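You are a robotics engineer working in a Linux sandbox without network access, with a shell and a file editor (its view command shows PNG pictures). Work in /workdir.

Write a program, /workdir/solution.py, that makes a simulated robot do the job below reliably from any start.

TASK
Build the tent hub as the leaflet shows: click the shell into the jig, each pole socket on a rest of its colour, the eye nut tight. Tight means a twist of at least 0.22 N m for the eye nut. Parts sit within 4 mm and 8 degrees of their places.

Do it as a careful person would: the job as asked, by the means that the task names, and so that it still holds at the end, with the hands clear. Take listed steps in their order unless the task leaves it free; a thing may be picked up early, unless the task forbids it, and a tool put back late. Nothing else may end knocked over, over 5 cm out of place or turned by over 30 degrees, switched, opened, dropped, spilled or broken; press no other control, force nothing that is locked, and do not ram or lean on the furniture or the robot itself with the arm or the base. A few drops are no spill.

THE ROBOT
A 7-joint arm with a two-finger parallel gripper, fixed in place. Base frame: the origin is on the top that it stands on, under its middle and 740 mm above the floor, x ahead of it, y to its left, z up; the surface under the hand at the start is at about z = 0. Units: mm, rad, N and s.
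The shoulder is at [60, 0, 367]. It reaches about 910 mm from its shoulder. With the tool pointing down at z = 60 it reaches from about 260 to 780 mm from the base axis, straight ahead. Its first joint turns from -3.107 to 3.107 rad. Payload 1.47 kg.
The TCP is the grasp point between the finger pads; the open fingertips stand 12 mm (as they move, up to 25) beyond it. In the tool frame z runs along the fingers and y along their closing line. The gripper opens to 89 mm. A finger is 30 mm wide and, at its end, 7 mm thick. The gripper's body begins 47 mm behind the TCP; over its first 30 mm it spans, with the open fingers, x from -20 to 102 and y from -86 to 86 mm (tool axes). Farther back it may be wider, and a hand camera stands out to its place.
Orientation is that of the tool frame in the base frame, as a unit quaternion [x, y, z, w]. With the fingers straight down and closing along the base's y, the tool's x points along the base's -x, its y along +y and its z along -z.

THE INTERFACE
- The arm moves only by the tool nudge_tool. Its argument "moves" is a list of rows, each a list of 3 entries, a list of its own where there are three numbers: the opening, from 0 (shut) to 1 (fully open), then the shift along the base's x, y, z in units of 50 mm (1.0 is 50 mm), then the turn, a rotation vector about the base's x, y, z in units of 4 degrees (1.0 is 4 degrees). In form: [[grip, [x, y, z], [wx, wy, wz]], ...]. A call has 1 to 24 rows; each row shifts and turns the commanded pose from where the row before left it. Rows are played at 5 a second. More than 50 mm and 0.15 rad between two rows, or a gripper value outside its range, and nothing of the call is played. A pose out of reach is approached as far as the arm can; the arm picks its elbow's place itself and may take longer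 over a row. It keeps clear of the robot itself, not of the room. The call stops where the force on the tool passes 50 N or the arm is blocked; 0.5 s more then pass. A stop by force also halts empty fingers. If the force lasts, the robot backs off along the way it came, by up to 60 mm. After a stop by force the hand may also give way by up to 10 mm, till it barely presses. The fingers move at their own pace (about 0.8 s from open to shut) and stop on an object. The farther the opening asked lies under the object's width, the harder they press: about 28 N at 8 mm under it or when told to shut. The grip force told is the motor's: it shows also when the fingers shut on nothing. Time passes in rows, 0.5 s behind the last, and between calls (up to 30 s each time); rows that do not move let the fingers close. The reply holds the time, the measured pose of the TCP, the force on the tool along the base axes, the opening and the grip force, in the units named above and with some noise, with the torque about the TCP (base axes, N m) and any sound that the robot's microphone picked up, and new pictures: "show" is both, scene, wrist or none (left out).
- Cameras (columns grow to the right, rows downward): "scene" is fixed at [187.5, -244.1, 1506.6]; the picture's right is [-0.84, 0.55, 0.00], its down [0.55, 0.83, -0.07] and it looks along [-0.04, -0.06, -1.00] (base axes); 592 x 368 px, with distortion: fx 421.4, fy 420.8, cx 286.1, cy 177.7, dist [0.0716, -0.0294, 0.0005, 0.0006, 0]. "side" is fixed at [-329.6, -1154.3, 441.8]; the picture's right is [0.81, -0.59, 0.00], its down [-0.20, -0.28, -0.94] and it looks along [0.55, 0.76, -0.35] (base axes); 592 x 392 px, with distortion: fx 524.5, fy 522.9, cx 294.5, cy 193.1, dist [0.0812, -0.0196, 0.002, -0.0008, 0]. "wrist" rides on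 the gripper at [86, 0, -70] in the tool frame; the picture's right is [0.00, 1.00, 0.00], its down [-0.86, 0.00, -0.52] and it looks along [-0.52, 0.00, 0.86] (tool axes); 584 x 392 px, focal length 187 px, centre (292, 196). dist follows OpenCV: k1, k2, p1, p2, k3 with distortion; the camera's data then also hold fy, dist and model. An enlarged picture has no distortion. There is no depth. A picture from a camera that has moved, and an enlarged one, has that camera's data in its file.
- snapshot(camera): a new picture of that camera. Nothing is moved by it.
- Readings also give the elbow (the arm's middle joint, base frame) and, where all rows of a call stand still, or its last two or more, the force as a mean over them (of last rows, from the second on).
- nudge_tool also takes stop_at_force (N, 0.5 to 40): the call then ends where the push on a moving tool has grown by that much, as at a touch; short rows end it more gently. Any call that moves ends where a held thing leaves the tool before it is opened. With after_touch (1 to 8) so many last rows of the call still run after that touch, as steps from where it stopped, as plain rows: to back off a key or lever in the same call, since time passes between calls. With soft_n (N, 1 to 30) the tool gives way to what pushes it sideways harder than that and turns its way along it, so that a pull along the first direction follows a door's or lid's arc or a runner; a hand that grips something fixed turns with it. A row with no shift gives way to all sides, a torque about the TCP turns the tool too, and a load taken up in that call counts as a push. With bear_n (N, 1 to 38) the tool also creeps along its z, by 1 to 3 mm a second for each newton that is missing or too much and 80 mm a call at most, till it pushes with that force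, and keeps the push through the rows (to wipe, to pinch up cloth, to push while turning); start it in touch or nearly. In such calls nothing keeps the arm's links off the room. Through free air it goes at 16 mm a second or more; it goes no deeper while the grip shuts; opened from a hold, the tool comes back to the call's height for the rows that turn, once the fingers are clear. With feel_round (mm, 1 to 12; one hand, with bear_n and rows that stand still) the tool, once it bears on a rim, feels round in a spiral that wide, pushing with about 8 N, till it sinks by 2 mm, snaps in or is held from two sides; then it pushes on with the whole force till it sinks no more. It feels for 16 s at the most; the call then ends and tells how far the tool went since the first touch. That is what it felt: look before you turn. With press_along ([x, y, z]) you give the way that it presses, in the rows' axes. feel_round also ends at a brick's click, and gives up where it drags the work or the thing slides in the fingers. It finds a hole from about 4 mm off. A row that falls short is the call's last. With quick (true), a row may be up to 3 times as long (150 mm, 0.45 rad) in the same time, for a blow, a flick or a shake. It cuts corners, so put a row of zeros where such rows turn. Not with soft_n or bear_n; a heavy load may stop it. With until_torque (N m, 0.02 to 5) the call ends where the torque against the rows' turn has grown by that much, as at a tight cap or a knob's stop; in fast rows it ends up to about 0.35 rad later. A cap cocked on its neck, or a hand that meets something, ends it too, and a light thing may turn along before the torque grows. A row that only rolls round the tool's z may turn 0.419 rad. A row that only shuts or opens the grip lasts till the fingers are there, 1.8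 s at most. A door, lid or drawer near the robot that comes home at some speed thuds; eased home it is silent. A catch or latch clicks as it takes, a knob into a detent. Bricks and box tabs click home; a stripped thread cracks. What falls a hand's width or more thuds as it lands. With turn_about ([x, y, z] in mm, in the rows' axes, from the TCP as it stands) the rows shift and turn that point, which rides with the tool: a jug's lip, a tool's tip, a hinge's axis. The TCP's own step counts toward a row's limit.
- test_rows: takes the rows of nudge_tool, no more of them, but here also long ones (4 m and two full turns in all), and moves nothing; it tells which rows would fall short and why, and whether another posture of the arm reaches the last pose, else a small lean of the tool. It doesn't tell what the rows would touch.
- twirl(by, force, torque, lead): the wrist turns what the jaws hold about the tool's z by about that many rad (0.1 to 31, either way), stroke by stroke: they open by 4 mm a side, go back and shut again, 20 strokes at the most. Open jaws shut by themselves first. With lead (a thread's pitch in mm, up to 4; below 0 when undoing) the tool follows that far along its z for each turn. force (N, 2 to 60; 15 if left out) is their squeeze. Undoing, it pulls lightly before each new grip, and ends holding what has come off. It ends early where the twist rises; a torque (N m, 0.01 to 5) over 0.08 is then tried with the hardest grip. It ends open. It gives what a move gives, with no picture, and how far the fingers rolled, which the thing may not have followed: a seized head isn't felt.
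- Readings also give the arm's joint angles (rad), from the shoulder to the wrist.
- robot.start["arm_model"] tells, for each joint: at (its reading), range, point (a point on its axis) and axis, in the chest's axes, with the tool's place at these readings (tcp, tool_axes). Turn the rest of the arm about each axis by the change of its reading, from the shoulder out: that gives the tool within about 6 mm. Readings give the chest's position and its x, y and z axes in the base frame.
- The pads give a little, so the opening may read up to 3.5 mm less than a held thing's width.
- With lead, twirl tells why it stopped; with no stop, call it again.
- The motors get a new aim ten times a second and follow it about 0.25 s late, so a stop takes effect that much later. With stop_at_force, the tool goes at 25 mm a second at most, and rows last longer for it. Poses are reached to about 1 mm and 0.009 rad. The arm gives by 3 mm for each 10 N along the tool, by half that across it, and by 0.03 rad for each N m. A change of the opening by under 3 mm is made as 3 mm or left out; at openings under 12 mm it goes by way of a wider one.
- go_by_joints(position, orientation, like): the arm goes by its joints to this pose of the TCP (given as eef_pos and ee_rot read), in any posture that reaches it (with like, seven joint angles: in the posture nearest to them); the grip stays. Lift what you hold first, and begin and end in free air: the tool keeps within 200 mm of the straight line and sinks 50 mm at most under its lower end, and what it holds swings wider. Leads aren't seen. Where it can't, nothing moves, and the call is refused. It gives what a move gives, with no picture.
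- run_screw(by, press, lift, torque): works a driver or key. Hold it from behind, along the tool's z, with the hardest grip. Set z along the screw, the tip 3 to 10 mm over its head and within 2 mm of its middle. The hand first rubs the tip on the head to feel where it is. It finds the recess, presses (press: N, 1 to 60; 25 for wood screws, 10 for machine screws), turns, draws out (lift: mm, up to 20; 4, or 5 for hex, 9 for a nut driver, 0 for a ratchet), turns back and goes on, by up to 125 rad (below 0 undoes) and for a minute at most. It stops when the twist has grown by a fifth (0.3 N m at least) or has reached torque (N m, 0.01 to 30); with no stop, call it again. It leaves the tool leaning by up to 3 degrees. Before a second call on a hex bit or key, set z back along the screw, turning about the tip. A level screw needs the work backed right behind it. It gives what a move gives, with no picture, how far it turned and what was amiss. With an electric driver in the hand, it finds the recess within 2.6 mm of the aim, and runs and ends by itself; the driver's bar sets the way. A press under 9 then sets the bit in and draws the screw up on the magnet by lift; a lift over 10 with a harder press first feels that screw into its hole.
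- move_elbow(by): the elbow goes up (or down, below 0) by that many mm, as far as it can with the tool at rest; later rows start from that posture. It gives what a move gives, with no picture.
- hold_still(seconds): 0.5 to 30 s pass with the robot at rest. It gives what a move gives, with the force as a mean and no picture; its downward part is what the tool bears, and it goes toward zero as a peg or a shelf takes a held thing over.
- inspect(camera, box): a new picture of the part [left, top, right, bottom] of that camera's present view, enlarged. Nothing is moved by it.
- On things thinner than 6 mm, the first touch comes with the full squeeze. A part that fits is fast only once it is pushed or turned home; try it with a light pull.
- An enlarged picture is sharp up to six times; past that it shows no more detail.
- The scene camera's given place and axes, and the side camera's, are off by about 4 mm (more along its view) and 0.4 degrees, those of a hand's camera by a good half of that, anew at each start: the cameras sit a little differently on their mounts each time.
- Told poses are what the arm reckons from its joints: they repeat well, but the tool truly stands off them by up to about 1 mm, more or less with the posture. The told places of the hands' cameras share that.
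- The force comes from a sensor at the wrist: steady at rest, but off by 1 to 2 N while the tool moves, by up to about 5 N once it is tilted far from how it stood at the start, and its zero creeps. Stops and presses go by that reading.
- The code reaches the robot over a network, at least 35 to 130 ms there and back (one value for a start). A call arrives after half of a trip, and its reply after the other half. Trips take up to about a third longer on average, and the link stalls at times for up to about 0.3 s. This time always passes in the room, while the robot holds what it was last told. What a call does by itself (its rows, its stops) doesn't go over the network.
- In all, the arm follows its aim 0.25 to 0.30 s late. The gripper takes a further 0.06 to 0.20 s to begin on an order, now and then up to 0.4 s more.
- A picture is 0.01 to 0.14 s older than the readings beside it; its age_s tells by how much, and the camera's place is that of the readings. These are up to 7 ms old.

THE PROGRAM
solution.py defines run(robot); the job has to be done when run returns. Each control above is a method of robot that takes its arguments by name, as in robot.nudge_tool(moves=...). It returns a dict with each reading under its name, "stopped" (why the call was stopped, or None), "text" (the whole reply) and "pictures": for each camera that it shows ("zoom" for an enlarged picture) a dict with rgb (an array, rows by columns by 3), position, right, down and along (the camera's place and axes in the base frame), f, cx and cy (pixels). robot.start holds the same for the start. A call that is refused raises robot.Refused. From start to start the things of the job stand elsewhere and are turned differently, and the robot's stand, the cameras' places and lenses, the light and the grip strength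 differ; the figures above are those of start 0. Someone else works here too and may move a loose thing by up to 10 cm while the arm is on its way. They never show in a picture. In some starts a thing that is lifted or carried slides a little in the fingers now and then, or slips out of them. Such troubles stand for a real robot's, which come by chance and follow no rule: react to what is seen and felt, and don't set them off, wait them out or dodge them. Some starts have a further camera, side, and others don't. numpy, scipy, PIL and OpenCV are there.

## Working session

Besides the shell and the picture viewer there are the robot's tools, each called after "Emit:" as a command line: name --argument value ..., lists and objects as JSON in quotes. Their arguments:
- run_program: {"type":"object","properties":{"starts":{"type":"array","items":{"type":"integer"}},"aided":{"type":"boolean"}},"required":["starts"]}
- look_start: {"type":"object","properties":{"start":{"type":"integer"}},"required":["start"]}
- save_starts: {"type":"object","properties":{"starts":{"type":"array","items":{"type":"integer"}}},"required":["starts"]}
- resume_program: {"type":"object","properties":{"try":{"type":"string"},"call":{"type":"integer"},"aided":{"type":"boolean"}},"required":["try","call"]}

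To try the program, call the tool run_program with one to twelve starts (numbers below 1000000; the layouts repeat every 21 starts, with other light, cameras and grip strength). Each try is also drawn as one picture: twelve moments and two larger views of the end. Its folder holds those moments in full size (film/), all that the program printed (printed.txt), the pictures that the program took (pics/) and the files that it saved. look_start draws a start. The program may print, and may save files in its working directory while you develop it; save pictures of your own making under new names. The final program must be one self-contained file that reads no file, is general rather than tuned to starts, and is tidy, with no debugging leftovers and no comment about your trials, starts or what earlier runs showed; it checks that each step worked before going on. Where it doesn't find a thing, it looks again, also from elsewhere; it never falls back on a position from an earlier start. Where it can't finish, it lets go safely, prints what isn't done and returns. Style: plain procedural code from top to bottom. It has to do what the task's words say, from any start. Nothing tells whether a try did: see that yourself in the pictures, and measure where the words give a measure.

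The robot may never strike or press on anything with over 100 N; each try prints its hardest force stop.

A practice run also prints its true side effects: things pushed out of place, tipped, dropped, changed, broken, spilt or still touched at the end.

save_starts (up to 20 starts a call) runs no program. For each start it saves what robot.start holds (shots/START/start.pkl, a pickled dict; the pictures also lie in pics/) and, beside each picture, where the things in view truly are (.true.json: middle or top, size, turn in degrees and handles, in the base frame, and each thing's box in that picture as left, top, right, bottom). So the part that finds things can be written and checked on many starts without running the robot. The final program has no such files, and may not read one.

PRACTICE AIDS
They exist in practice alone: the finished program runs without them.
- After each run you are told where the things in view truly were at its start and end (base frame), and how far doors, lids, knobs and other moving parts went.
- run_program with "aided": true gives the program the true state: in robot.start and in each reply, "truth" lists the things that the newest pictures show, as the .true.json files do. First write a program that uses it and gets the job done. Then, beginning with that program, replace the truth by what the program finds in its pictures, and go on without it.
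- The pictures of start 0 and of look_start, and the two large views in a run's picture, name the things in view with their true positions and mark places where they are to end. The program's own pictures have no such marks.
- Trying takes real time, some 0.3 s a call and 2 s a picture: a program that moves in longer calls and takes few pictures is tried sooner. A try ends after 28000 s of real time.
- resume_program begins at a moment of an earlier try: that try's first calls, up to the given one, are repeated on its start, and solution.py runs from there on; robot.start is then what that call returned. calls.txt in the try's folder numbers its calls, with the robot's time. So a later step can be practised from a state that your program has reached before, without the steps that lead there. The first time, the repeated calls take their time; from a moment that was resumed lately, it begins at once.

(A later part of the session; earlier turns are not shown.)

Emit:
run_program --starts '[108,109,110,111,112,113,114,115,116,117,118,119]'

```text
start 108: the program ran to its end; ended at 829 s after 453 calls; force stops 0; side effects: none; picture: runs/058_start108/film.png
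truly, at the start (base frame, mm): buffer ring middle [685.0, -381.0, 9.0], turned -70.0 degrees; blue pole socket middle [74.0, 308.0, 9.0], turned -132.0 degrees; blue pole socket middle [248.0, 159.0, 17.0], turned -35.0 degrees; blue pole socket middle [276.0, 274.0, 9.0], turned 149.0 degrees; blue pole socket middle [412.0, 200.0, 9.0], turned -98.0 degrees; red pole socket middle [385.0, 341.0, 9.0], turned -112.0 degrees; red pole socket middle [242.0, -132.0, 9.0], turned 97.0 degrees; hub cover middle [739.0, -268.0, 9.0], turned 34.0 degrees; thick washer middle [489.0, -279.0, 4.0], turned 26.0 degrees; hub shell middle [558.0, -148.0, 33.0], turned 108.0 degrees; eye nut middle [344.0, -224.0, 9.0], turned 154.0 degrees
truly, at the end (base frame, mm): buffer ring middle [418.0, -7.0, 26.0], turned -40.0 degrees; blue pole socket middle [367.0, 42.0, 26.0], turned 135.0 degrees; blue pole socket middle [484.0, 11.0, 26.0], turned 15.0 degrees; blue pole socket middle [436.0, 61.0, 26.0], turned 75.0 degrees; blue pole socket middle [467.0, -57.0, 26.0], turned -45.0 degrees; red pole socket middle [351.0, -25.0, 26.0], turned -165.0 degrees; red pole socket middle [398.0, -74.0, 26.0], turned -105.0 degrees; hub cover middle [417.0, -7.0, 45.0], turned 48.0 degrees; thick washer middle [418.0, -7.0, 58.0], turned 55.0 degrees; hub shell middle [417.0, -7.0, 38.0], turned 135.0 degrees; eye nut middle [417.0, -7.0, 88.0], turned -47.0 degrees; leaflet middle [656.0, 199.0, 133.0], turned -49.0 degrees; socket rest middle [212.0, 191.0, 9.0], turned -45.0 degrees
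The tent hub is built and the eye nut is tight.

start 109: the program ran to its end; ended at 890 s after 476 calls; force stops 0; side effects: none; picture: runs/058_start109/film.png
truly, at the start (base frame, mm): buffer ring middle [456.0, 136.0, 9.0], turned 1.0 degrees; blue pole socket middle [572.0, -583.0, 9.0], turned 152.0 degrees; blue pole socket middle [484.0, -422.0, 9.0], turned -111.0 degrees; blue pole socket middle [666.0, -199.0, 9.0], turned 70.0 degrees; blue pole socket middle [733.0, -250.0, 9.0], turned -130.0 degrees; red pole socket middle [580.0, -491.0, 9.0], turned -23.0 degrees; red pole socket middle [571.0, -327.0, 9.0], turned -117.0 degrees; hub cover middle [225.0, -102.0, 9.0], turned 21.0 degrees; thick washer middle [557.0, -59.0, 4.0], turned -97.0 degrees; hub shell middle [397.0, 24.0, 33.0], turned -128.0 degrees; eye nut middle [351.0, -154.0, 9.0], turned 122.0 degrees
truly, at the end (base frame, mm): buffer ring middle [467.0, -241.0, 26.0], turned -73.0 degrees; blue pole socket middle [418.0, -193.0, 26.0], turned 135.0 degrees; blue pole socket middle [449.0, -308.0, 26.0], turned -105.0 degrees; blue pole socket middle [516.0, -290.0, 26.0], turned -44.0 degrees; blue pole socket middle [400.0, -258.0, 26.0], turned -165.0 degrees; red pole socket middle [533.0, -223.0, 26.0], turned 15.0 degrees; red pole socket middle [485.0, -174.0, 26.0], turned 75.0 degrees; hub cover middle [467.0, -241.0, 45.0], turned 22.0 degrees; thick washer middle [467.0, -241.0, 58.0], turned -128.0 degrees; hub shell middle [467.0, -241.0, 38.0], turned -165.0 degrees; eye nut middle [467.0, -241.0, 88.0], turned -76.0 degrees; leaflet middle [204.0, -413.0, 133.0], turned 133.0 degrees; socket rest middle [672.0, -439.0, 9.0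], turned 135.0 degrees
The tent hub is built and the eye nut is tight.

start 110: the program ran to its end; ended at 872 s after 471 calls; force stops 0; side effects: none; picture: runs/058_start110/film.png
truly, at the start (base frame, mm): buffer ring middle [11.0, -530.0, 9.0], turned -178.0 degrees; blue pole socket middle [395.0, 121.0, 17.0], turned -128.0 degrees; blue pole socket middle [644.0, 53.0, 9.0], turned -23.0 degrees; blue pole socket middle [417.0, -162.0, 9.0], turned 81.0 degrees; blue pole socket middle [532.0, 73.0, 9.0], turned -126.0 degrees; red pole socket middle [173.0, -4.0, 9.0], turned 21.0 degrees; red pole socket middle [338.0, 71.0, 17.0], turned -34.0 degrees; hub cover middle [-142.0, -423.0, 9.0], turned -13.0 degrees; thick washer middle [290.0, -330.0, 4.0], turned 69.0 degrees; hub shell middle [10.0, -252.0, 33.0], turned -83.0 degrees; eye nut middle [180.0, -438.0, 9.0], turned -74.0 degrees; leaflet middle [490.0, -354.0, 133.0], turned -131.0 degrees
truly, at the end (base frame, mm): buffer ring middle [241.0, -170.0, 26.0], turned -132.0 degrees; blue pole socket middle [289.0, -121.0, 26.0], turned 45.0 degrees; blue pole socket middle [258.0, -236.0, 26.0], turned -75.0 degrees; blue pole socket middle [307.0, -188.0, 26.0], turned -15.0 degrees; blue pole socket middle [191.0, -218.0, 26.0], turned -135.0 degrees; red pole socket middle [224.0, -104.0, 26.0], turned 105.0 degrees; red pole socket middle [174.0, -151.0, 26.0], turned 165.0 degrees; hub cover middle [241.0, -170.0, 45.0], turned 63.0 degrees; thick washer middle [241.0, -170.0, 58.0], turned 85.0 degrees; hub shell middle [240.0, -170.0, 38.0], turned -15.0 degrees; eye nut middle [240.0, -170.0, 88.0], turned 86.0 degrees; leaflet middle [490.0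, -354.0, 133.0], turned -131.0 degrees; socket rest middle [375.0, 118.0, 9.0], turned -124.0 degrees
The tent hub is built and the eye nut is tight.

start 111: the program ran to its end; ended at 804 s after 419 calls; force stops 0; side effects: none; picture: runs/058_start111/film.png
truly, at the start (base frame, mm): buffer ring middle [340.0, -245.0, 9.0], turned 107.0 degrees; blue pole socket middle [167.0, 258.0, 9.0], turned 18.0 degrees; blue pole socket middle [246.0, -198.0, 9.0], turned -160.0 degrees; blue pole socket middle [482.0, 48.0, 9.0], turned -46.0 degrees; blue pole socket middle [359.0, 173.0, 9.0], turned 145.0 degrees; red pole socket middle [238.0, 89.0, 17.0], turned 45.0 degrees; red pole socket middle [322.0, 4.0, 17.0], turned 45.0 degrees; hub cover middle [741.0, -476.0, 9.0], turned -134.0 degrees; thick washer middle [667.0, -414.0, 4.0], turned 58.0 degrees; hub shell middle [683.0, -229.0, 33.0], turned -106.0 degrees; eye nut middle [439.0, -356.0, 9.0], turned 11.0 degrees; socket rest middle [283.0, 50.0, 9.0], turned -45.0 degrees; leaflet middle [780.0, -3.0, 133.0], turned -46.0 degrees
truly, at the end (base frame, mm): buffer ring middle [488.0, -148.0, 26.0], turned 138.0 degrees; blue pole socket middle [555.0, -131.0, 26.0], turned 15.0 degrees; blue pole socket middle [507.0, -81.0, 26.0], turned 75.0 degrees; blue pole socket middle [537.0, -198.0, 26.0], turned -45.0 degrees; blue pole socket middle [440.0, -99.0, 26.0], turned 135.0 degrees; red pole socket middle [422.0, -167.0, 26.0], turned -165.0 degrees; red pole socket middle [470.0, -215.0, 26.0], turned -105.0 degrees; hub cover middle [488.0, -148.0, 45.0], turned -123.0 degrees; thick washer middle [487.0, -148.0, 58.0], turned 75.0 degrees; hub shell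 middle [488.0, -148.0, 38.0], turned -105.0 degrees; eye nut middle [488.0, -148.0, 88.0], turned 103.0 degrees; leaflet middle [780.0, -3.0, 133.0], turned -46.0 degrees; socket rest middle [283.0, 50.0, 9.0], turned -45.0 degrees
The tent hub is built and the eye nut is tight.

start 112: the program ran to its end; ended at 845 s after 448 calls; force stops 0; side effects: none; picture: runs/058_start112/film.png
truly, at the start (base frame, mm): buffer ring middle [231.0, -599.0, 9.0], turned -99.0 degrees; blue pole socket middle [199.0, 229.0, 9.0], turned 37.0 degrees; blue pole socket middle [357.0, 1.0, 9.0], turned -118.0 degrees; blue pole socket middle [373.0, -113.0, 9.0], turned 136.0 degrees; blue pole socket middle [45.0, -228.0, 9.0], turned -68.0 degrees; red pole socket middle [231.0, 95.0, 17.0], turned 0.0 degrees; red pole socket middle [256.0, 17.0, 17.0], turned 86.0 degrees; hub cover middle [168.0, -731.0, 9.0], turned 117.0 degrees; thick washer middle [371.0, -571.0, 4.0], turned -5.0 degrees; hub shell middle [288.0, -439.0, 33.0], turned -176.0 degrees; eye nut middle [106.0, -577.0, 9.0], turned -72.0 degrees
truly, at the end (base frame, mm): buffer ring middle [240.0, -250.0, 26.0], turned -57.0 degrees; blue pole socket middle [300.0, -286.0, 26.0], turned -30.0 degrees; blue pole socket middle [239.0, -320.0, 26.0], turned -90.0 degrees; blue pole socket middle [301.0, -216.0, 26.0], turned 30.0 degrees; blue pole socket middle [240.0, -183.0, 26.0], turned 90.0 degrees; red pole socket middle [179.0, -285.0, 26.0], turned -150.0 degrees; red pole socket middle [180.0, -215.0, 26.0], turned 150.0 degrees; hub cover middle [240.0, -250.0, 45.0], turned 86.0 degrees; thick washer middle [240.0, -250.0, 58.0], turned -7.0 degrees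; hub shell middle [240.0, -250.0, 38.0], turned -150.0 degrees; eye nut middle [240.0, -250.0, 88.0], turned -100.0 degrees; leaflet middle [538.0, -201.0, 133.0], turned -91.0 degrees; socket rest middle [235.0, 35.0, 9.0], turned -90.0 degrees
The tent hub is built and the eye nut is tight.

start 113: the program ran to its end; ended at 812 s after 426 calls; force stops 0; side effects: none; picture: runs/058_start113/film.png
truly, at the start (base frame, mm): buffer ring middle [688.0, -467.0, 9.0], turned -32.0 degrees; blue pole socket middle [418.0, 137.0, 9.0], turned -90.0 degrees; blue pole socket middle [346.0, -169.0, 9.0], turned 160.0 degrees; blue pole socket middle [301.0, 96.0, 17.0], turned 45.0 degrees; blue pole socket middle [525.0, 71.0, 9.0], turned -22.0 degrees; red pole socket middle [273.0, 124.0, 17.0], turned 45.0 degrees; red pole socket middle [360.0, 236.0, 9.0], turned -3.0 degrees; hub cover middle [849.0, -247.0, 9.0], turned -80.0 degrees; thick washer middle [453.0, -424.0, 4.0], turned 56.0 degrees; hub shell middle [691.0, -197.0, 33.0], turned 58.0 degrees; eye nut middle [668.0, -338.0, 9.0], turned -116.0 degrees; socket rest middle [318.0, 85.0, 9.0], turned -45.0 degrees; leaflet middle [706.0, 121.0, 133.0], turned -40.0 degrees
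truly, at the end (base frame, mm): buffer ring middle [523.0, -113.0, 26.0], turned -1.0 degrees; blue pole socket middle [542.0, -46.0, 26.0], turned 75.0 degrees; blue pole socket middle [474.0, -64.0, 26.0], turned 135.0 degrees; blue pole socket middle [591.0, -95.0, 26.0], turned 15.0 degrees; blue pole socket middle [572.0, -162.0, 26.0], turned -45.0 degrees; red pole socket middle [458.0, -130.0, 26.0], turned -165.0 degrees; red pole socket middle [506.0, -179.0, 26.0], turned -105.0 degrees; hub cover middle [524.0, -113.0, 45.0], turned -80.0 degrees; thick washer middle [523.0, -113.0, 58.0], turned 84.0 degrees; hub shell middle [523.0, -113.0, 38.0], turned 75.0 degrees; eye nut middle [523.0, -113.0, 88.0], turned 118.0 degrees; leaflet middle [706.0, 121.0, 133.0], turned -40.0 degrees; socket rest middle [318.0, 85.0, 9.0], turned -45.0 degrees
The tent hub is built and the eye nut is tight.

start 114: the program ran to its end; ended at 831 s after 461 calls; force stops 0; side effects: none; picture: runs/058_start114/film.png
truly, at the start (base frame, mm): buffer ring middle [804.0, -174.0, 9.0], turned 3.0 degrees; blue pole socket middle [314.0, -102.0, 9.0], turned 178.0 degrees; blue pole socket middle [423.0, -23.0, 9.0], turned -123.0 degrees; blue pole socket middle [301.0, 96.0, 17.0], turned 45.0 degrees; blue pole socket middle [502.0, 105.0, 9.0], turned 38.0 degrees; red pole socket middle [403.0, 272.0, 9.0], turned -134.0 degrees; red pole socket middle [402.0, 140.0, 9.0], turned -15.0 degrees; hub cover middle [724.0, -312.0, 9.0], turned 144.0 degrees; thick washer middle [456.0, -280.0, 4.0], turned 48.0 degrees; hub shell middle [559.0, -441.0, 33.0], turned 85.0 degrees; eye nut middle [726.0, -86.0, 9.0], turned 26.0 degrees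; socket rest middle [318.0, 85.0, 9.0], turned -45.0 degrees; leaflet middle [762.0, 101.0, 133.0], turned -44.0 degrees
truly, at the end (base frame, mm): buffer ring middle [523.0, -113.0, 26.0], turned -11.0 degrees; blue pole socket middle [474.0, -64.0, 26.0], turned 135.0 degrees; blue pole socket middle [541.0, -46.0, 26.0], turned 75.0 degrees; blue pole socket middle [572.0, -161.0, 26.0], turned -45.0 degrees; blue pole socket middle [590.0, -96.0, 26.0], turned 15.0 degrees; red pole socket middle [457.0, -131.0, 26.0], turned -165.0 degrees; red pole socket middle [505.0, -179.0, 26.0], turned -105.0 degrees; hub cover middle [524.0, -113.0, 45.0], turned 159.0 degrees; thick washer middle [524.0, -113.0, 58.0], turned 79.0 degrees; hub shell middle [523.0, -113.0, 38.0], turned 135.0 degrees; eye nut middle [523.0, -113.0, 88.0], turned 118.0 degrees; leaflet middle [762.0, 101.0, 133.0], turned -44.0 degrees; socket rest middle [318.0, 85.0, 9.0], turned -45.0 degrees
The tent hub is built and the eye nut is tight.

start 115: the program ran to its end; ended at 766 s after 410 calls; force stops 0; side effects: none; picture: runs/058_start115/film.png
truly, at the start (base frame, mm): buffer ring middle [558.0, -279.0, 9.0], turned -129.0 degrees; blue pole socket middle [166.0, 114.0, 17.0], turned 60.0 degrees; blue pole socket middle [484.0, 82.0, 9.0], turned -102.0 degrees; blue pole socket middle [235.0, 73.0, 17.0], turned 60.0 degrees; blue pole socket middle [395.0, 170.0, 9.0], turned 121.0 degrees; red pole socket middle [200.0, 94.0, 17.0], turned 60.0 degrees; red pole socket middle [348.0, -228.0, 9.0], turned 27.0 degrees; hub cover middle [708.0, -389.0, 9.0], turned 164.0 degrees; thick washer middle [424.0, -291.0, 4.0], turned 148.0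 degrees; hub shell middle [730.0, -162.0, 33.0], turned -50.0 degrees; eye nut middle [840.0, -194.0, 9.0], turned -129.0 degrees; leaflet middle [689.0, 132.0, 133.0], turned -42.0 degrees; socket rest middle [254.0, 67.0, 9.0], turned -30.0 degrees
truly, at the end (base frame, mm): buffer ring middle [524.0, -113.0, 26.0], turned -99.0 degrees; blue pole socket middle [474.0, -65.0, 26.0], turned 135.0 degrees; blue pole socket middle [572.0, -162.0, 26.0], turned -45.0 degrees; blue pole socket middle [591.0, -96.0, 26.0], turned 15.0 degrees; blue pole socket middle [541.0, -46.0, 26.0], turned 75.0 degrees; red pole socket middle [456.0, -132.0, 26.0], turned -165.0 degrees; red pole socket middle [506.0, -181.0, 26.0], turned -105.0 degrees; hub cover middle [524.0, -114.0, 45.0], turned 179.0 degrees; thick washer middle [523.0, -114.0, 58.0], turned 179.0 degrees; hub shell middle [523.0, -113.0, 38.0], turned -45.0 degrees; eye nut middle [523.0, -113.0, 88.0], turned -62.0 degrees; leaflet middle [689.0, 132.0, 133.0], turned -42.0 degrees; socket rest middle [254.0, 67.0, 9.0], turned -30.0 degrees
The tent hub is built and the eye nut is tight.

start 116: the program ran to its end; ended at 955 s after 483 calls; force stops 0; side effects: none; picture: runs/058_start116/film.png
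truly, at the start (base frame, mm): buffer ring middle [766.0, -94.0, 9.0], turned -110.0 degrees; blue pole socket middle [314.0, 301.0, 9.0], turned -60.0 degrees; blue pole socket middle [279.0, -161.0, 9.0], turned -127.0 degrees; blue pole socket middle [283.0, -18.0, 9.0], turned -111.0 degrees; blue pole socket middle [259.0, 139.0, 17.0], turned 45.0 degrees; red pole socket middle [108.0, 318.0, 9.0], turned -159.0 degrees; red pole socket middle [524.0, 131.0, 9.0], turned -22.0 degrees; hub cover middle [432.0, -377.0, 9.0], turned 47.0 degrees; thick washer middle [539.0, -280.0, 4.0], turned 170.0 degrees; hub shell middle [662.0, -216.0, 33.0], turned -76.0 degrees; eye nut middle [373.0, -230.0, 9.0], turned 64.0 degrees
truly, at the end (base frame, mm): buffer ring middle [453.0, -42.0, 26.0], turned -78.0 degrees; blue pole socket middle [403.0, 7.0, 26.0], turned 135.0 degrees; blue pole socket middle [503.0, -92.0, 26.0], turned -45.0 degrees; blue pole socket middle [471.0, 25.0, 26.0], turned 75.0 degrees; blue pole socket middle [518.0, -24.0, 26.0], turned 15.0 degrees; red pole socket middle [385.0, -61.0, 26.0], turned -165.0 degrees; red pole socket middle [435.0, -109.0, 26.0], turned -105.0 degrees; hub cover middle [453.0, -42.0, 45.0], turned 92.0 degrees; thick washer middle [453.0, -42.0, 58.0], turned -160.0 degrees; hub shell middle [453.0, -42.0, 38.0], turned -45.0 degrees; eye nut middle [453.0, -42.0, 88.0], turned 118.0 degrees; leaflet middle [684.0, 186.0, 133.0], turned -46.0 degrees; socket rest middle [247.0, 156.0, 9.0], turned -45.0 degrees
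The tent hub is built and the eye nut is tight.

start 117: the program ran to its end; ended at 742 s after 411 calls; force stops 0; side effects: none; picture: runs/058_start117/film.png
truly, at the start (base frame, mm): buffer ring middle [806.0, -368.0, 9.0], turned 27.0 degrees; blue pole socket middle [209.0, 321.0, 9.0], turned -127.0 degrees; blue pole socket middle [289.0, -258.0, 9.0], turned -5.0 degrees; blue pole socket middle [237.0, -15.0, 17.0], turned -81.0 degrees; blue pole socket middle [303.0, -110.0, 9.0], turned 92.0 degrees; red pole socket middle [413.0, 122.0, 9.0], turned 150.0 degrees; red pole socket middle [301.0, 224.0, 9.0], turned 152.0 degrees; hub cover middle [462.0, -339.0, 9.0], turned 98.0 degrees; thick washer middle [724.0, -310.0, 4.0], turned 60.0 degrees; hub shell middle [640.0, -267.0, 33.0], turned 43.0 degrees; eye nut middle [510.0, -449.0, 9.0], turned -143.0 degrees
truly, at the end (base frame, mm): buffer ring middle [453.0, -113.0, 26.0], turned 42.0 degrees; blue pole socket middle [471.0, -45.0, 26.0], turned 75.0 degrees; blue pole socket middle [520.0, -95.0, 26.0], turned 15.0 degrees; blue pole socket middle [502.0, -162.0, 26.0], turned -45.0 degrees; blue pole socket middle [404.0, -64.0, 26.0], turned 135.0 degrees; red pole socket middle [386.0, -131.0, 26.0], turned -165.0 degrees; red pole socket middle [435.0, -180.0, 26.0], turned -105.0 degrees; hub cover middle [453.0, -113.0, 45.0], turned 116.0 degrees; thick washer middle [453.0, -114.0, 58.0], turned 75.0 degrees; hub shell middle [453.0, -113.0, 38.0], turned 75.0 degrees; eye nut middle [453.0, -113.0, 88.0], turned -61.0 degrees; leaflet middle [702.0, 67.0, 133.0], turned -38.0 degrees; socket rest middle [225.0, 79.0, 9.0], turned -53.0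 degrees
The tent hub is built and the eye nut is tight.

start 118: the program ran to its end; ended at 847 s after 458 calls; force stops 0; side effects: none; picture: runs/058_start118/film.png
truly, at the start (base frame, mm): buffer ring middle [780.0, 203.0, 9.0], turned 167.0 degrees; blue pole socket middle [-21.0, 344.0, 9.0], turned 34.0 degrees; blue pole socket middle [108.0, 421.0, 9.0], turned -10.0 degrees; blue pole socket middle [403.0, 92.0, 9.0], turned 139.0 degrees; blue pole socket middle [220.0, 250.0, 17.0], turned -174.0 degrees; red pole socket middle [258.0, 305.0, 17.0], turned 7.0 degrees; red pole socket middle [429.0, 127.0, 9.0], turned -3.0 degrees; hub cover middle [741.0, 311.0, 9.0], turned -46.0 degrees; thick washer middle [603.0, 395.0, 4.0], turned 39.0 degrees; hub shell middle [662.0, 148.0, 33.0], turned 60.0 degrees; eye nut middle [578.0, 375.0, 10.0], turned -149.0 degrees; socket rest middle [172.0, 294.0, 9.0], turned -4.0 degrees; leaflet middle [487.0, 567.0, 133.0], turned 10.0 degrees
truly, at the end (base frame, mm): buffer ring middle [450.0, 290.0, 26.0], turned -166.0 degrees; blue pole socket middle [519.0, 290.0, 26.0], turned 0.0 degrees; blue pole socket middle [415.0, 350.0, 26.0], turned 120.0 degrees; blue pole socket middle [380.0, 289.0, 26.0], turned 180.0 degrees; blue pole socket middle [485.0, 350.0, 26.0], turned 60.0 degrees; red pole socket middle [415.0, 230.0, 26.0], turned -120.0 degrees; red pole socket middle [485.0, 230.0, 26.0], turned -60.0 degrees; hub cover middle [451.0, 290.0, 45.0], turned -32.0 degrees; thick washer middle [450.0, 289.0, 58.0], turned 39.0 degrees; hub shell middle [450.0, 290.0, 38.0], turned 60.0 degrees; eye nut middle [207.0, 335.0, 25.0], turned 135.0 degrees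; leaflet middle [487.0, 567.0, 133.0], turned 10.0 degrees
Stopped: the eye nut was not found. Not done: eye nut.

start 119: the program ran to its end; ended at 976 s after 538 calls; force stops 0; side effects: none; picture: runs/058_start119/film.png
truly, at the start (base frame, mm): buffer ring middle [724.0, -282.0, 9.0], turned -167.0 degrees; blue pole socket middle [103.0, 261.0, 13.0], turned -56.0 degrees; blue pole socket middle [367.0, 130.0, 9.0], turned 60.0 degrees; blue pole socket middle [325.0, 231.0, 9.0], turned 106.0 degrees; blue pole socket middle [289.0, 357.0, 9.0], turned 118.0 degrees; red pole socket middle [246.0, -51.0, 9.0], turned 55.0 degrees; red pole socket middle [213.0, 72.0, 17.0], turned 40.0 degrees; hub cover middle [565.0, -374.0, 9.0], turned -142.0 degrees; thick washer middle [630.0, -234.0, 4.0], turned -97.0 degrees; hub shell middle [366.0, -267.0, 33.0], turned -106.0 degrees; eye nut middle [853.0, -186.0, 9.0], turned -155.0 degrees; leaflet middle [681.0, 60.0, 133.0], turned -38.0 degrees; socket rest middle [178.0, 121.0, 9.0], turned -50.0 degrees
truly, at the end (base frame, mm): buffer ring middle [453.0, -42.0, 26.0], turned -153.0 degrees; blue pole socket middle [470.0, 25.0, 26.0], turned 75.0 degrees; blue pole socket middle [502.0, -91.0, 26.0], turned -45.0 degrees; blue pole socket middle [519.0, -24.0, 26.0], turned 14.0 degrees; blue pole socket middle [404.0, 6.0, 26.0], turned 135.0 degrees; red pole socket middle [435.0, -110.0, 26.0], turned -105.0 degrees; red pole socket middle [386.0, -61.0, 26.0], turned -165.0 degrees; hub cover middle [453.0, -42.0, 45.0], turned -113.0 degrees; thick washer middle [453.0, -42.0, 58.0], turned -82.0 degrees; hub shell middle [453.0, -42.0, 38.0], turned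 -45.0 degrees; eye nut middle [453.0, -42.0, 88.0], turned 118.0 degrees; leaflet middle [681.0, 60.0, 133.0], turned -38.0 degrees; socket rest middle [178.0, 121.0, 9.0], turned -50.0 degrees
The tent hub is built and the eye nut is tight.
```

```bash
cd /workdir; for d in runs/058*; do echo $d $(grep -oE "heard: [a-z ,]+" $d/trace.txt | cut -c8- | tr '\n' '|'); done; cat dev/tr.sh; cat dev/sum.sh; tail -n 120 runs/058_start118/trace.txt | cut -c1-220
```

```text
runs/058_start108 snap|
runs/058_start109 snap|
runs/058_start110 snap|
runs/058_start111 snap|
runs/058_start112 snap|
runs/058_start113 snap|
runs/058_start114 snap|
runs/058_start115 snap|
runs/058_start116 snap|
runs/058_start117 snap|
runs/058_start118 snap|
runs/058_start119 snap|
#!/bin/bash
# tr.sh RUN [from-pattern] : short trace (no plain moves)
f=$(ls -d /workdir/runs/$1*/trace.txt | head -1)
awk -v p="$2" 'p=="" || $0 ~ p {on=1} on' $f | grep -E '^  >|^CHECK|picture|stopped|heard|REFUSED|left the|^[A-Z]' | sed -E 's/ stopped in row ([0-9]+): the force on the tool changed by as much a/ TOUCH/; s/ \([0-9]\.[0-9]s\)//' | awk '/picture/ {printf "[p%s] ", $3; next} {print}' | cut -c1-${W:-200}
#!/bin/bash
# sum.sh RUNPREFIX : only the unusual lines of each trace
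for d in /workdir/runs/$1*; do echo "== $(basename $d) pictures $(grep -c ' picture ' $d/trace.txt)"
grep -E 'missing|locate|pick .* False|route NONE|REFUSED|left the|pop|crack|thud|plan_push|in_place .* False|examine_held .* False|pick .* shift|feel_round|blocked|short' $d/trace.txt | sed -E "s/\{'bear_n.*\)\}/FEEL/; s/the held thing left the tool.*/DROP/; s/ \([0-9]\.[0-9]s\)//" | uniq | cut -c1-${W:-150} | head -${N:-25}; done
  > adopt  best left: [(-0.15, 'eye nut', array([232., 323.,  23.])), (-0.18, 'eye nut', array([284., 260.,  15.]))] (0.0s)
392 picture 111 scene zoom 2.7
  > adopt  best left: [(-0.15, 'eye nut', array([232., 323.,  23.])), (-0.16, 'eye nut', array([441., 467.,  15.]))] (0.0s)
393 picture 112 scene zoom 2.7
  > adopt  best left: [(-0.15, 'eye nut', array([232., 323.,  23.])), (-0.16, 'eye nut', array([441., 467.,  15.]))] (0.0s)
394 picture 113 scene zoom 2.7
  > adopt  best left: [(-0.15, 'eye nut', array([232., 323.,  23.])), (-0.16, 'eye nut', array([441., 467.,  15.]))] (0.0s)
395 picture 114 scene zoom 2.7
  > adopt  best left: [(-0.15, 'eye nut', array([232., 323.,  23.])), (-0.16, 'eye nut', array([441., 467.,  15.]))] (0.0s)
396 go_by   t725 [177.8 296.1 359.7] F [-0.1, -0.4, -0.5] T -0.01 w 88.8 0.1 [ 1.16 -0.39  0.04  2.3   0.01  1.4  -2.27]  
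397 picture 115 scene zoom 2.7
  > adopt  best left: [(-0.15, 'eye nut', array([232., 323.,  23.])), (-0.16, 'eye nut', array([441., 467.,  15.]))] (0.0s)
398 picture 116 scene zoom 2.7
  > adopt  best left: [(-0.15, 'eye nut', array([232., 323.,  23.])), (-0.16, 'eye nut', array([441., 467.,  15.]))] (0.0s)
399 picture 117 scene zoom 2.7
  > adopt  best left: [(-0.15, 'eye nut', array([232., 323.,  23.])), (-0.16, 'eye nut', array([441., 467.,  15.]))] (0.0s)
400 picture 118 scene zoom 2.8
  > adopt  best left: [(-0.15, 'eye nut', array([232., 323.,  23.])), (-0.16, 'eye nut', array([410., 461.,  15.]))] (0.0s)
401 picture 119 scene zoom 2.8
  > adopt  best left: [(-0.15, 'eye nut', array([232., 323.,  23.])), (-0.16, 'eye nut', array([410., 461.,  15.]))] (0.0s)
402 picture 120 scene zoom 2.8
  > adopt  best left: [(-0.15, 'eye nut', array([232., 323.,  23.])), (-0.16, 'eye nut', array([410., 461.,  15.]))] (0.0s)
403 go_by   t735 [178.  296.5 359.9] F [0.1, -0.2, -0.1] T -0.01 w 88.8 0.0 [ 1.16 -0.39  0.03  2.3   0.01  1.4  -2.27]  
404 picture 121 wrist zoom 2.9
  > adopt  best left: [(-0.15, 'eye nut', array([232., 323.,  23.])), (-0.16, 'eye nut', array([410., 461.,  15.]))] (0.0s)
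405 picture 122 wrist zoom 2.8
  > adopt  best left: [(-0.15, 'eye nut', array([232., 323.,  23.])), (-0.16, 'eye nut', array([410., 461.,  15.]))] (0.0s)
406 picture 123 wrist zoom 2.3
  > adopt  best left: [(-0.15, 'eye nut', array([232., 323.,  23.])), (-0.16, 'eye nut', array([410., 461.,  15.]))] (0.0s)
407 picture 124 wrist zoom 2.2
  > adopt  best left: [(-0.15, 'eye nut', array([232., 323.,  23.])), (-0.16, 'eye nut', array([410., 461.,  15.]))] (0.0s)
408 go_by   t747 [596.  267.8 359.1] F [0.1, -1.0, 0.2] T 0.06 w 88.8 0.0 [ 0.45  0.14  0.02  1.94 -0.    0.65  0.87]  
409 picture 125 wrist zoom 2.5
  > adopt  best left: [(-0.15, 'eye nut', array([232., 323.,  23.])), (-0.16, 'eye nut', array([410., 461.,  15.]))] (0.0s)
410 picture 126 wrist zoom 3.1
  > adopt  best left: [(-0.15, 'eye nut', array([232., 323.,  23.])), (-0.16, 'eye nut', array([410., 461.,  15.]))] (0.0s)
411 picture 127 wrist zoom 2.4
  > adopt  best left: [(-0.15, 'eye nut', array([232., 323.,  23.])), (-0.16, 'eye nut', array([410., 461.,  15.]))] (0.0s)
412 picture 128 wrist zoom 3.0
  > adopt  best left: [(-0.15, 'eye nut', array([232., 323.,  23.])), (-0.16, 'eye nut', array([410., 461.,  15.]))] (0.0s)
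  > adopt  best left: [(-0.15, 'eye nut', array([232., 323.,  23.])), (-0.16, 'eye nut', array([410., 461.,  15.]))] (0.0s)
  > survey missing ['eye nut'] (45.5s)
413 go_by   t757 [203.8 340.  220. ] F [0.1, -0.6, 0.1] T 0.01 w 88.8 0.0 [ 1.07 -0.17  0.1   2.56  0.03  0.75 -1.07]  
414 nudge 1  t758 [203.6 340.  219.9] F [0.2, -0.6, -0.1] T 0.0 w 88.8 0.0   mean force: [0.16, -0.55, -0.02]
415 picture 129 wrist zoom 2.0
416 go_by   t761 [203.5 340.1 219.6] F [0.3, -0.4, -0.2] T 0.0 w 88.8 0.0 [ 1.14 -0.17  0.03  2.56  0.01  0.75  0.69]  
417 nudge 1  t762 [203.5 340.  219.7] F [0.4, -0.4, 0.1] T 0.01 w 88.8 0.0   mean force: [0.23, -0.44, -0.07]
418 picture 130 wrist zoom 2.0
419 go_by   t765 [203.3 340.  219.8] F [0.1, -0.4, -0.2] T 0.0 w 88.8 0.2 [ 1.11 -0.17  0.06  2.56  0.01  0.75  2.44]  
420 nudge 1  t766 [203.4 340.  219.8] F [0.3, -0.5, -0.2] T 0.01 w 88.8 0.1   mean force: [0.13, -0.48, -0.06]
421 picture 131 wrist zoom 2.0
  > locate eye nut mark -0.28 [316.1 281.4   1.3] tilt 6.3 yaw 94.1 (16.3s)
422 go_by   t785 [178.9 296.  360. ] F [0.3, -0.3, -0.1] T -0.01 w 88.8 0.1 [ 1.16 -0.38  0.03  2.3   0.01  1.4   0.69]  
423 picture 132 wrist zoom 2.6
  > adopt  best left: [(-0.19, 'eye nut', array([111., 195.,  15.])), (-0.2, 'eye nut', array([ 317., -118.,   15.]))] (0.0s)
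424 picture 133 wrist zoom 2.2
  > adopt  best left: [(-0.19, 'eye nut', array([111., 195.,  15.])), (-0.2, 'eye nut', array([ 317., -118.,   15.]))] (0.0s)
425 picture 134 wrist zoom 3.4
  > adopt  best left: [(-0.18, 'eye nut', array([ 120., -117.,   15.])), (-0.19, 'eye nut', array([111., 195.,  15.]))] (0.0s)
426 picture 135 wrist zoom 3.0
  > adopt  best left: [(-0.18, 'eye nut', array([ 120., -117.,   15.])), (-0.19, 'eye nut', array([111., 195.,  15.]))] (0.0s)
427 go_by   t794 [449.6 289.5 360.6] F [0.1, -0.8, 0.1] T 0.01 w 88.8 0.2 [ 0.69  0.03 -0.05  1.9   0.    1.2   0.7 ]  
428 picture 136 wrist zoom 2.5
  > adopt  best left: [(-0.18, 'eye nut', array([ 120., -117.,   15.])), (-0.18, 'eye nut', array([ 333., -117.,   15.]))] (0.0s)
429 picture 137 wrist zoom 2.7
  > adopt  best left: [(-0.18, 'eye nut', array([ 120., -117.,   15.])), (-0.18, 'eye nut', array([ 333., -117.,   15.]))] (0.0s)
430 go_by   t799 [596.1 267.6 359.6] F [0.4, -1.2, 0.2] T 0.08 w 88.8 0.1 [ 0.58  0.14 -0.12  1.93  0.03  0.66  0.68]  
431 picture 138 wrist zoom 2.6
  > adopt  best left: [(-0.18, 'eye nut', array([ 120., -117.,   15.])), (-0.18, 'eye nut', array([ 333., -117.,   15.]))] (0.0s)
432 picture 139 wrist zoom 3.1
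  > adopt  best left: [(-0.18, 'eye nut', array([ 120., -117.,   15.])), (-0.18, 'eye nut', array([ 333., -117.,   15.]))] (0.0s)
433 picture 140 wrist zoom 2.4
  > adopt  best left: [(-0.18, 'eye nut', array([ 120., -117.,   15.])), (-0.18, 'eye nut', array([ 333., -117.,   15.]))] (0.0s)
434 picture 141 wrist zoom 2.9
  > adopt  best left: [(-0.18, 'eye nut', array([ 120., -117.,   15.])), (-0.18, 'eye nut', array([ 333., -117.,   15.]))] (0.0s)
435 go_by   t807 [595.8 267.6 359.8] F [0.1, -1.0, 0.2] T 0.06 w 88.8 0.0 [ 0.46  0.13  0.    1.94 -0.    0.65  0.7 ]  
436 picture 142 scene zoom 2.7
  > adopt  best left: [(-0.18, 'eye nut', array([ 120., -117.,   15.])), (-0.18, 'eye nut', array([ 333., -117.,   15.]))] (0.0s)
437 picture 143 scene zoom 2.7
  > adopt  best left: [(-0.17, 'eye nut', array([440., 467.,  15.])), (-0.18, 'eye nut', array([ 120., -117.,   15.]))] (0.0s)
438 picture 144 scene zoom 2.7
  > adopt  best left: [(-0.17, 'eye nut', array([ 350., -151.,   15.])), (-0.17, 'eye nut', array([440., 467.,  15.]))] (0.0s)
439 picture 145 scene zoom 2.7
  > adopt  best left: [(-0.17, 'eye nut', array([ 350., -151.,   15.])), (-0.17, 'eye nut', array([440., 467.,  15.]))] (0.0s)
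440 picture 146 scene zoom 2.7
  > adopt  best left: [(-0.17, 'eye nut', array([ 350., -151.,   15.])), (-0.17, 'eye nut', array([440., 467.,  15.]))] (0.0s)
441 go_by   t818 [178.8 296.5 360. ] F [0.2, -0.4, -0.1] T -0.01 w 88.8 0.0 [ 1.14 -0.39  0.04  2.3   0.02  1.4  -0.88]  
442 picture 147 scene zoom 2.7
  > adopt  best left: [(-0.17, 'eye nut', array([ 350., -151.,   15.])), (-0.17, 'eye nut', array([440., 467.,  15.]))] (0.0s)
443 picture 148 scene zoom 2.7
  > adopt  best left: [(-0.17, 'eye nut', array([ 350., -151.,   15.])), (-0.17, 'eye nut', array([440., 467.,  15.]))] (0.0s)
444 picture 149 scene zoom 2.7
  > adopt  best left: [(-0.17, 'eye nut', array([ 350., -151.,   15.])), (-0.17, 'eye nut', array([440., 467.,  15.]))] (0.0s)
445 picture 150 scene zoom 2.8
  > adopt  best left: [(-0.15, 'eye nut', array([414., 462.,  15.])), (-0.16, 'eye nut', array([434., 466.,  15.]))] (0.0s)
446 picture 151 scene zoom 2.8
  > adopt  best left: [(-0.15, 'eye nut', array([414., 462.,  15.])), (-0.16, 'eye nut', array([434., 466.,  15.]))] (0.0s)
447 picture 152 scene zoom 2.8
  > adopt  best left: [(-0.15, 'eye nut', array([414., 462.,  15.])), (-0.16, 'eye nut', array([434., 466.,  15.]))] (0.0s)
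448 go_by   t828 [178.8 296.5 360. ] F [0.3, -0.2, -0.1] T -0.02 w 88.8 0.0 [ 1.14 -0.39  0.04  2.3   0.02  1.4  -0.88]  
449 picture 153 wrist zoom 3.2
  > adopt  best left: [(-0.15, 'eye nut', array([414., 462.,  15.])), (-0.16, 'eye nut', array([434., 466.,  15.]))] (0.0s)
450 picture 154 wrist zoom 2.3
  > adopt  best left: [(-0.15, 'eye nut', array([414., 462.,  15.])), (-0.16, 'eye nut', array([434., 466.,  15.]))] (0.0s)
451 picture 155 wrist zoom 3.1
  > adopt  best left: [(-0.15, 'eye nut', array([414., 462.,  15.])), (-0.16, 'eye nut', array([434., 466.,  15.]))] (0.0s)
452 picture 156 wrist zoom 2.2
  > adopt  best left: [(-0.15, 'eye nut', array([414., 462.,  15.])), (-0.16, 'eye nut', array([434., 466.,  15.]))] (0.0s)
453 go_by   t839 [596.6 266.8 359.6] F [0.1, -1.0, -0.1] T 0.06 w 88.8 0.2 [ 0.55  0.13 -0.09  1.94  0.02  0.65  2.25]  
454 picture 157 wrist zoom 2.1
  > adopt  best left: [(-0.15, 'eye nut', array([414., 462.,  15.])), (-0.16, 'eye nut', array([434., 466.,  15.]))] (0.0s)
455 picture 158 wrist zoom 2.9
  > adopt  best left: [(-0.15, 'eye nut', array([414., 462.,  15.])), (-0.16, 'eye nut', array([434., 466.,  15.]))] (0.0s)
456 picture 159 wrist zoom 2.8
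  > adopt  best left: [(-0.15, 'eye nut', array([414., 462.,  15.])), (-0.16, 'eye nut', array([434., 466.,  15.]))] (0.0s)
457 picture 160 wrist zoom 3.6
  > adopt  best left: [(-0.15, 'eye nut', array([414., 462.,  15.])), (-0.16, 'eye nut', array([434., 466.,  15.]))] (0.0s)
  > adopt  best left: [(-0.15, 'eye nut', array([414., 462.,  15.])), (-0.16, 'eye nut', array([434., 466.,  15.]))] (0.0s)
  > survey missing ['eye nut'] (47.6s)
458 nudge 1  t847 [596.4 267.2 359.7] F [0.2, -1.0, 0.1] T 0.06 w 88.8 0.1   mean force: [0.2, -0.96, 0.09]
```

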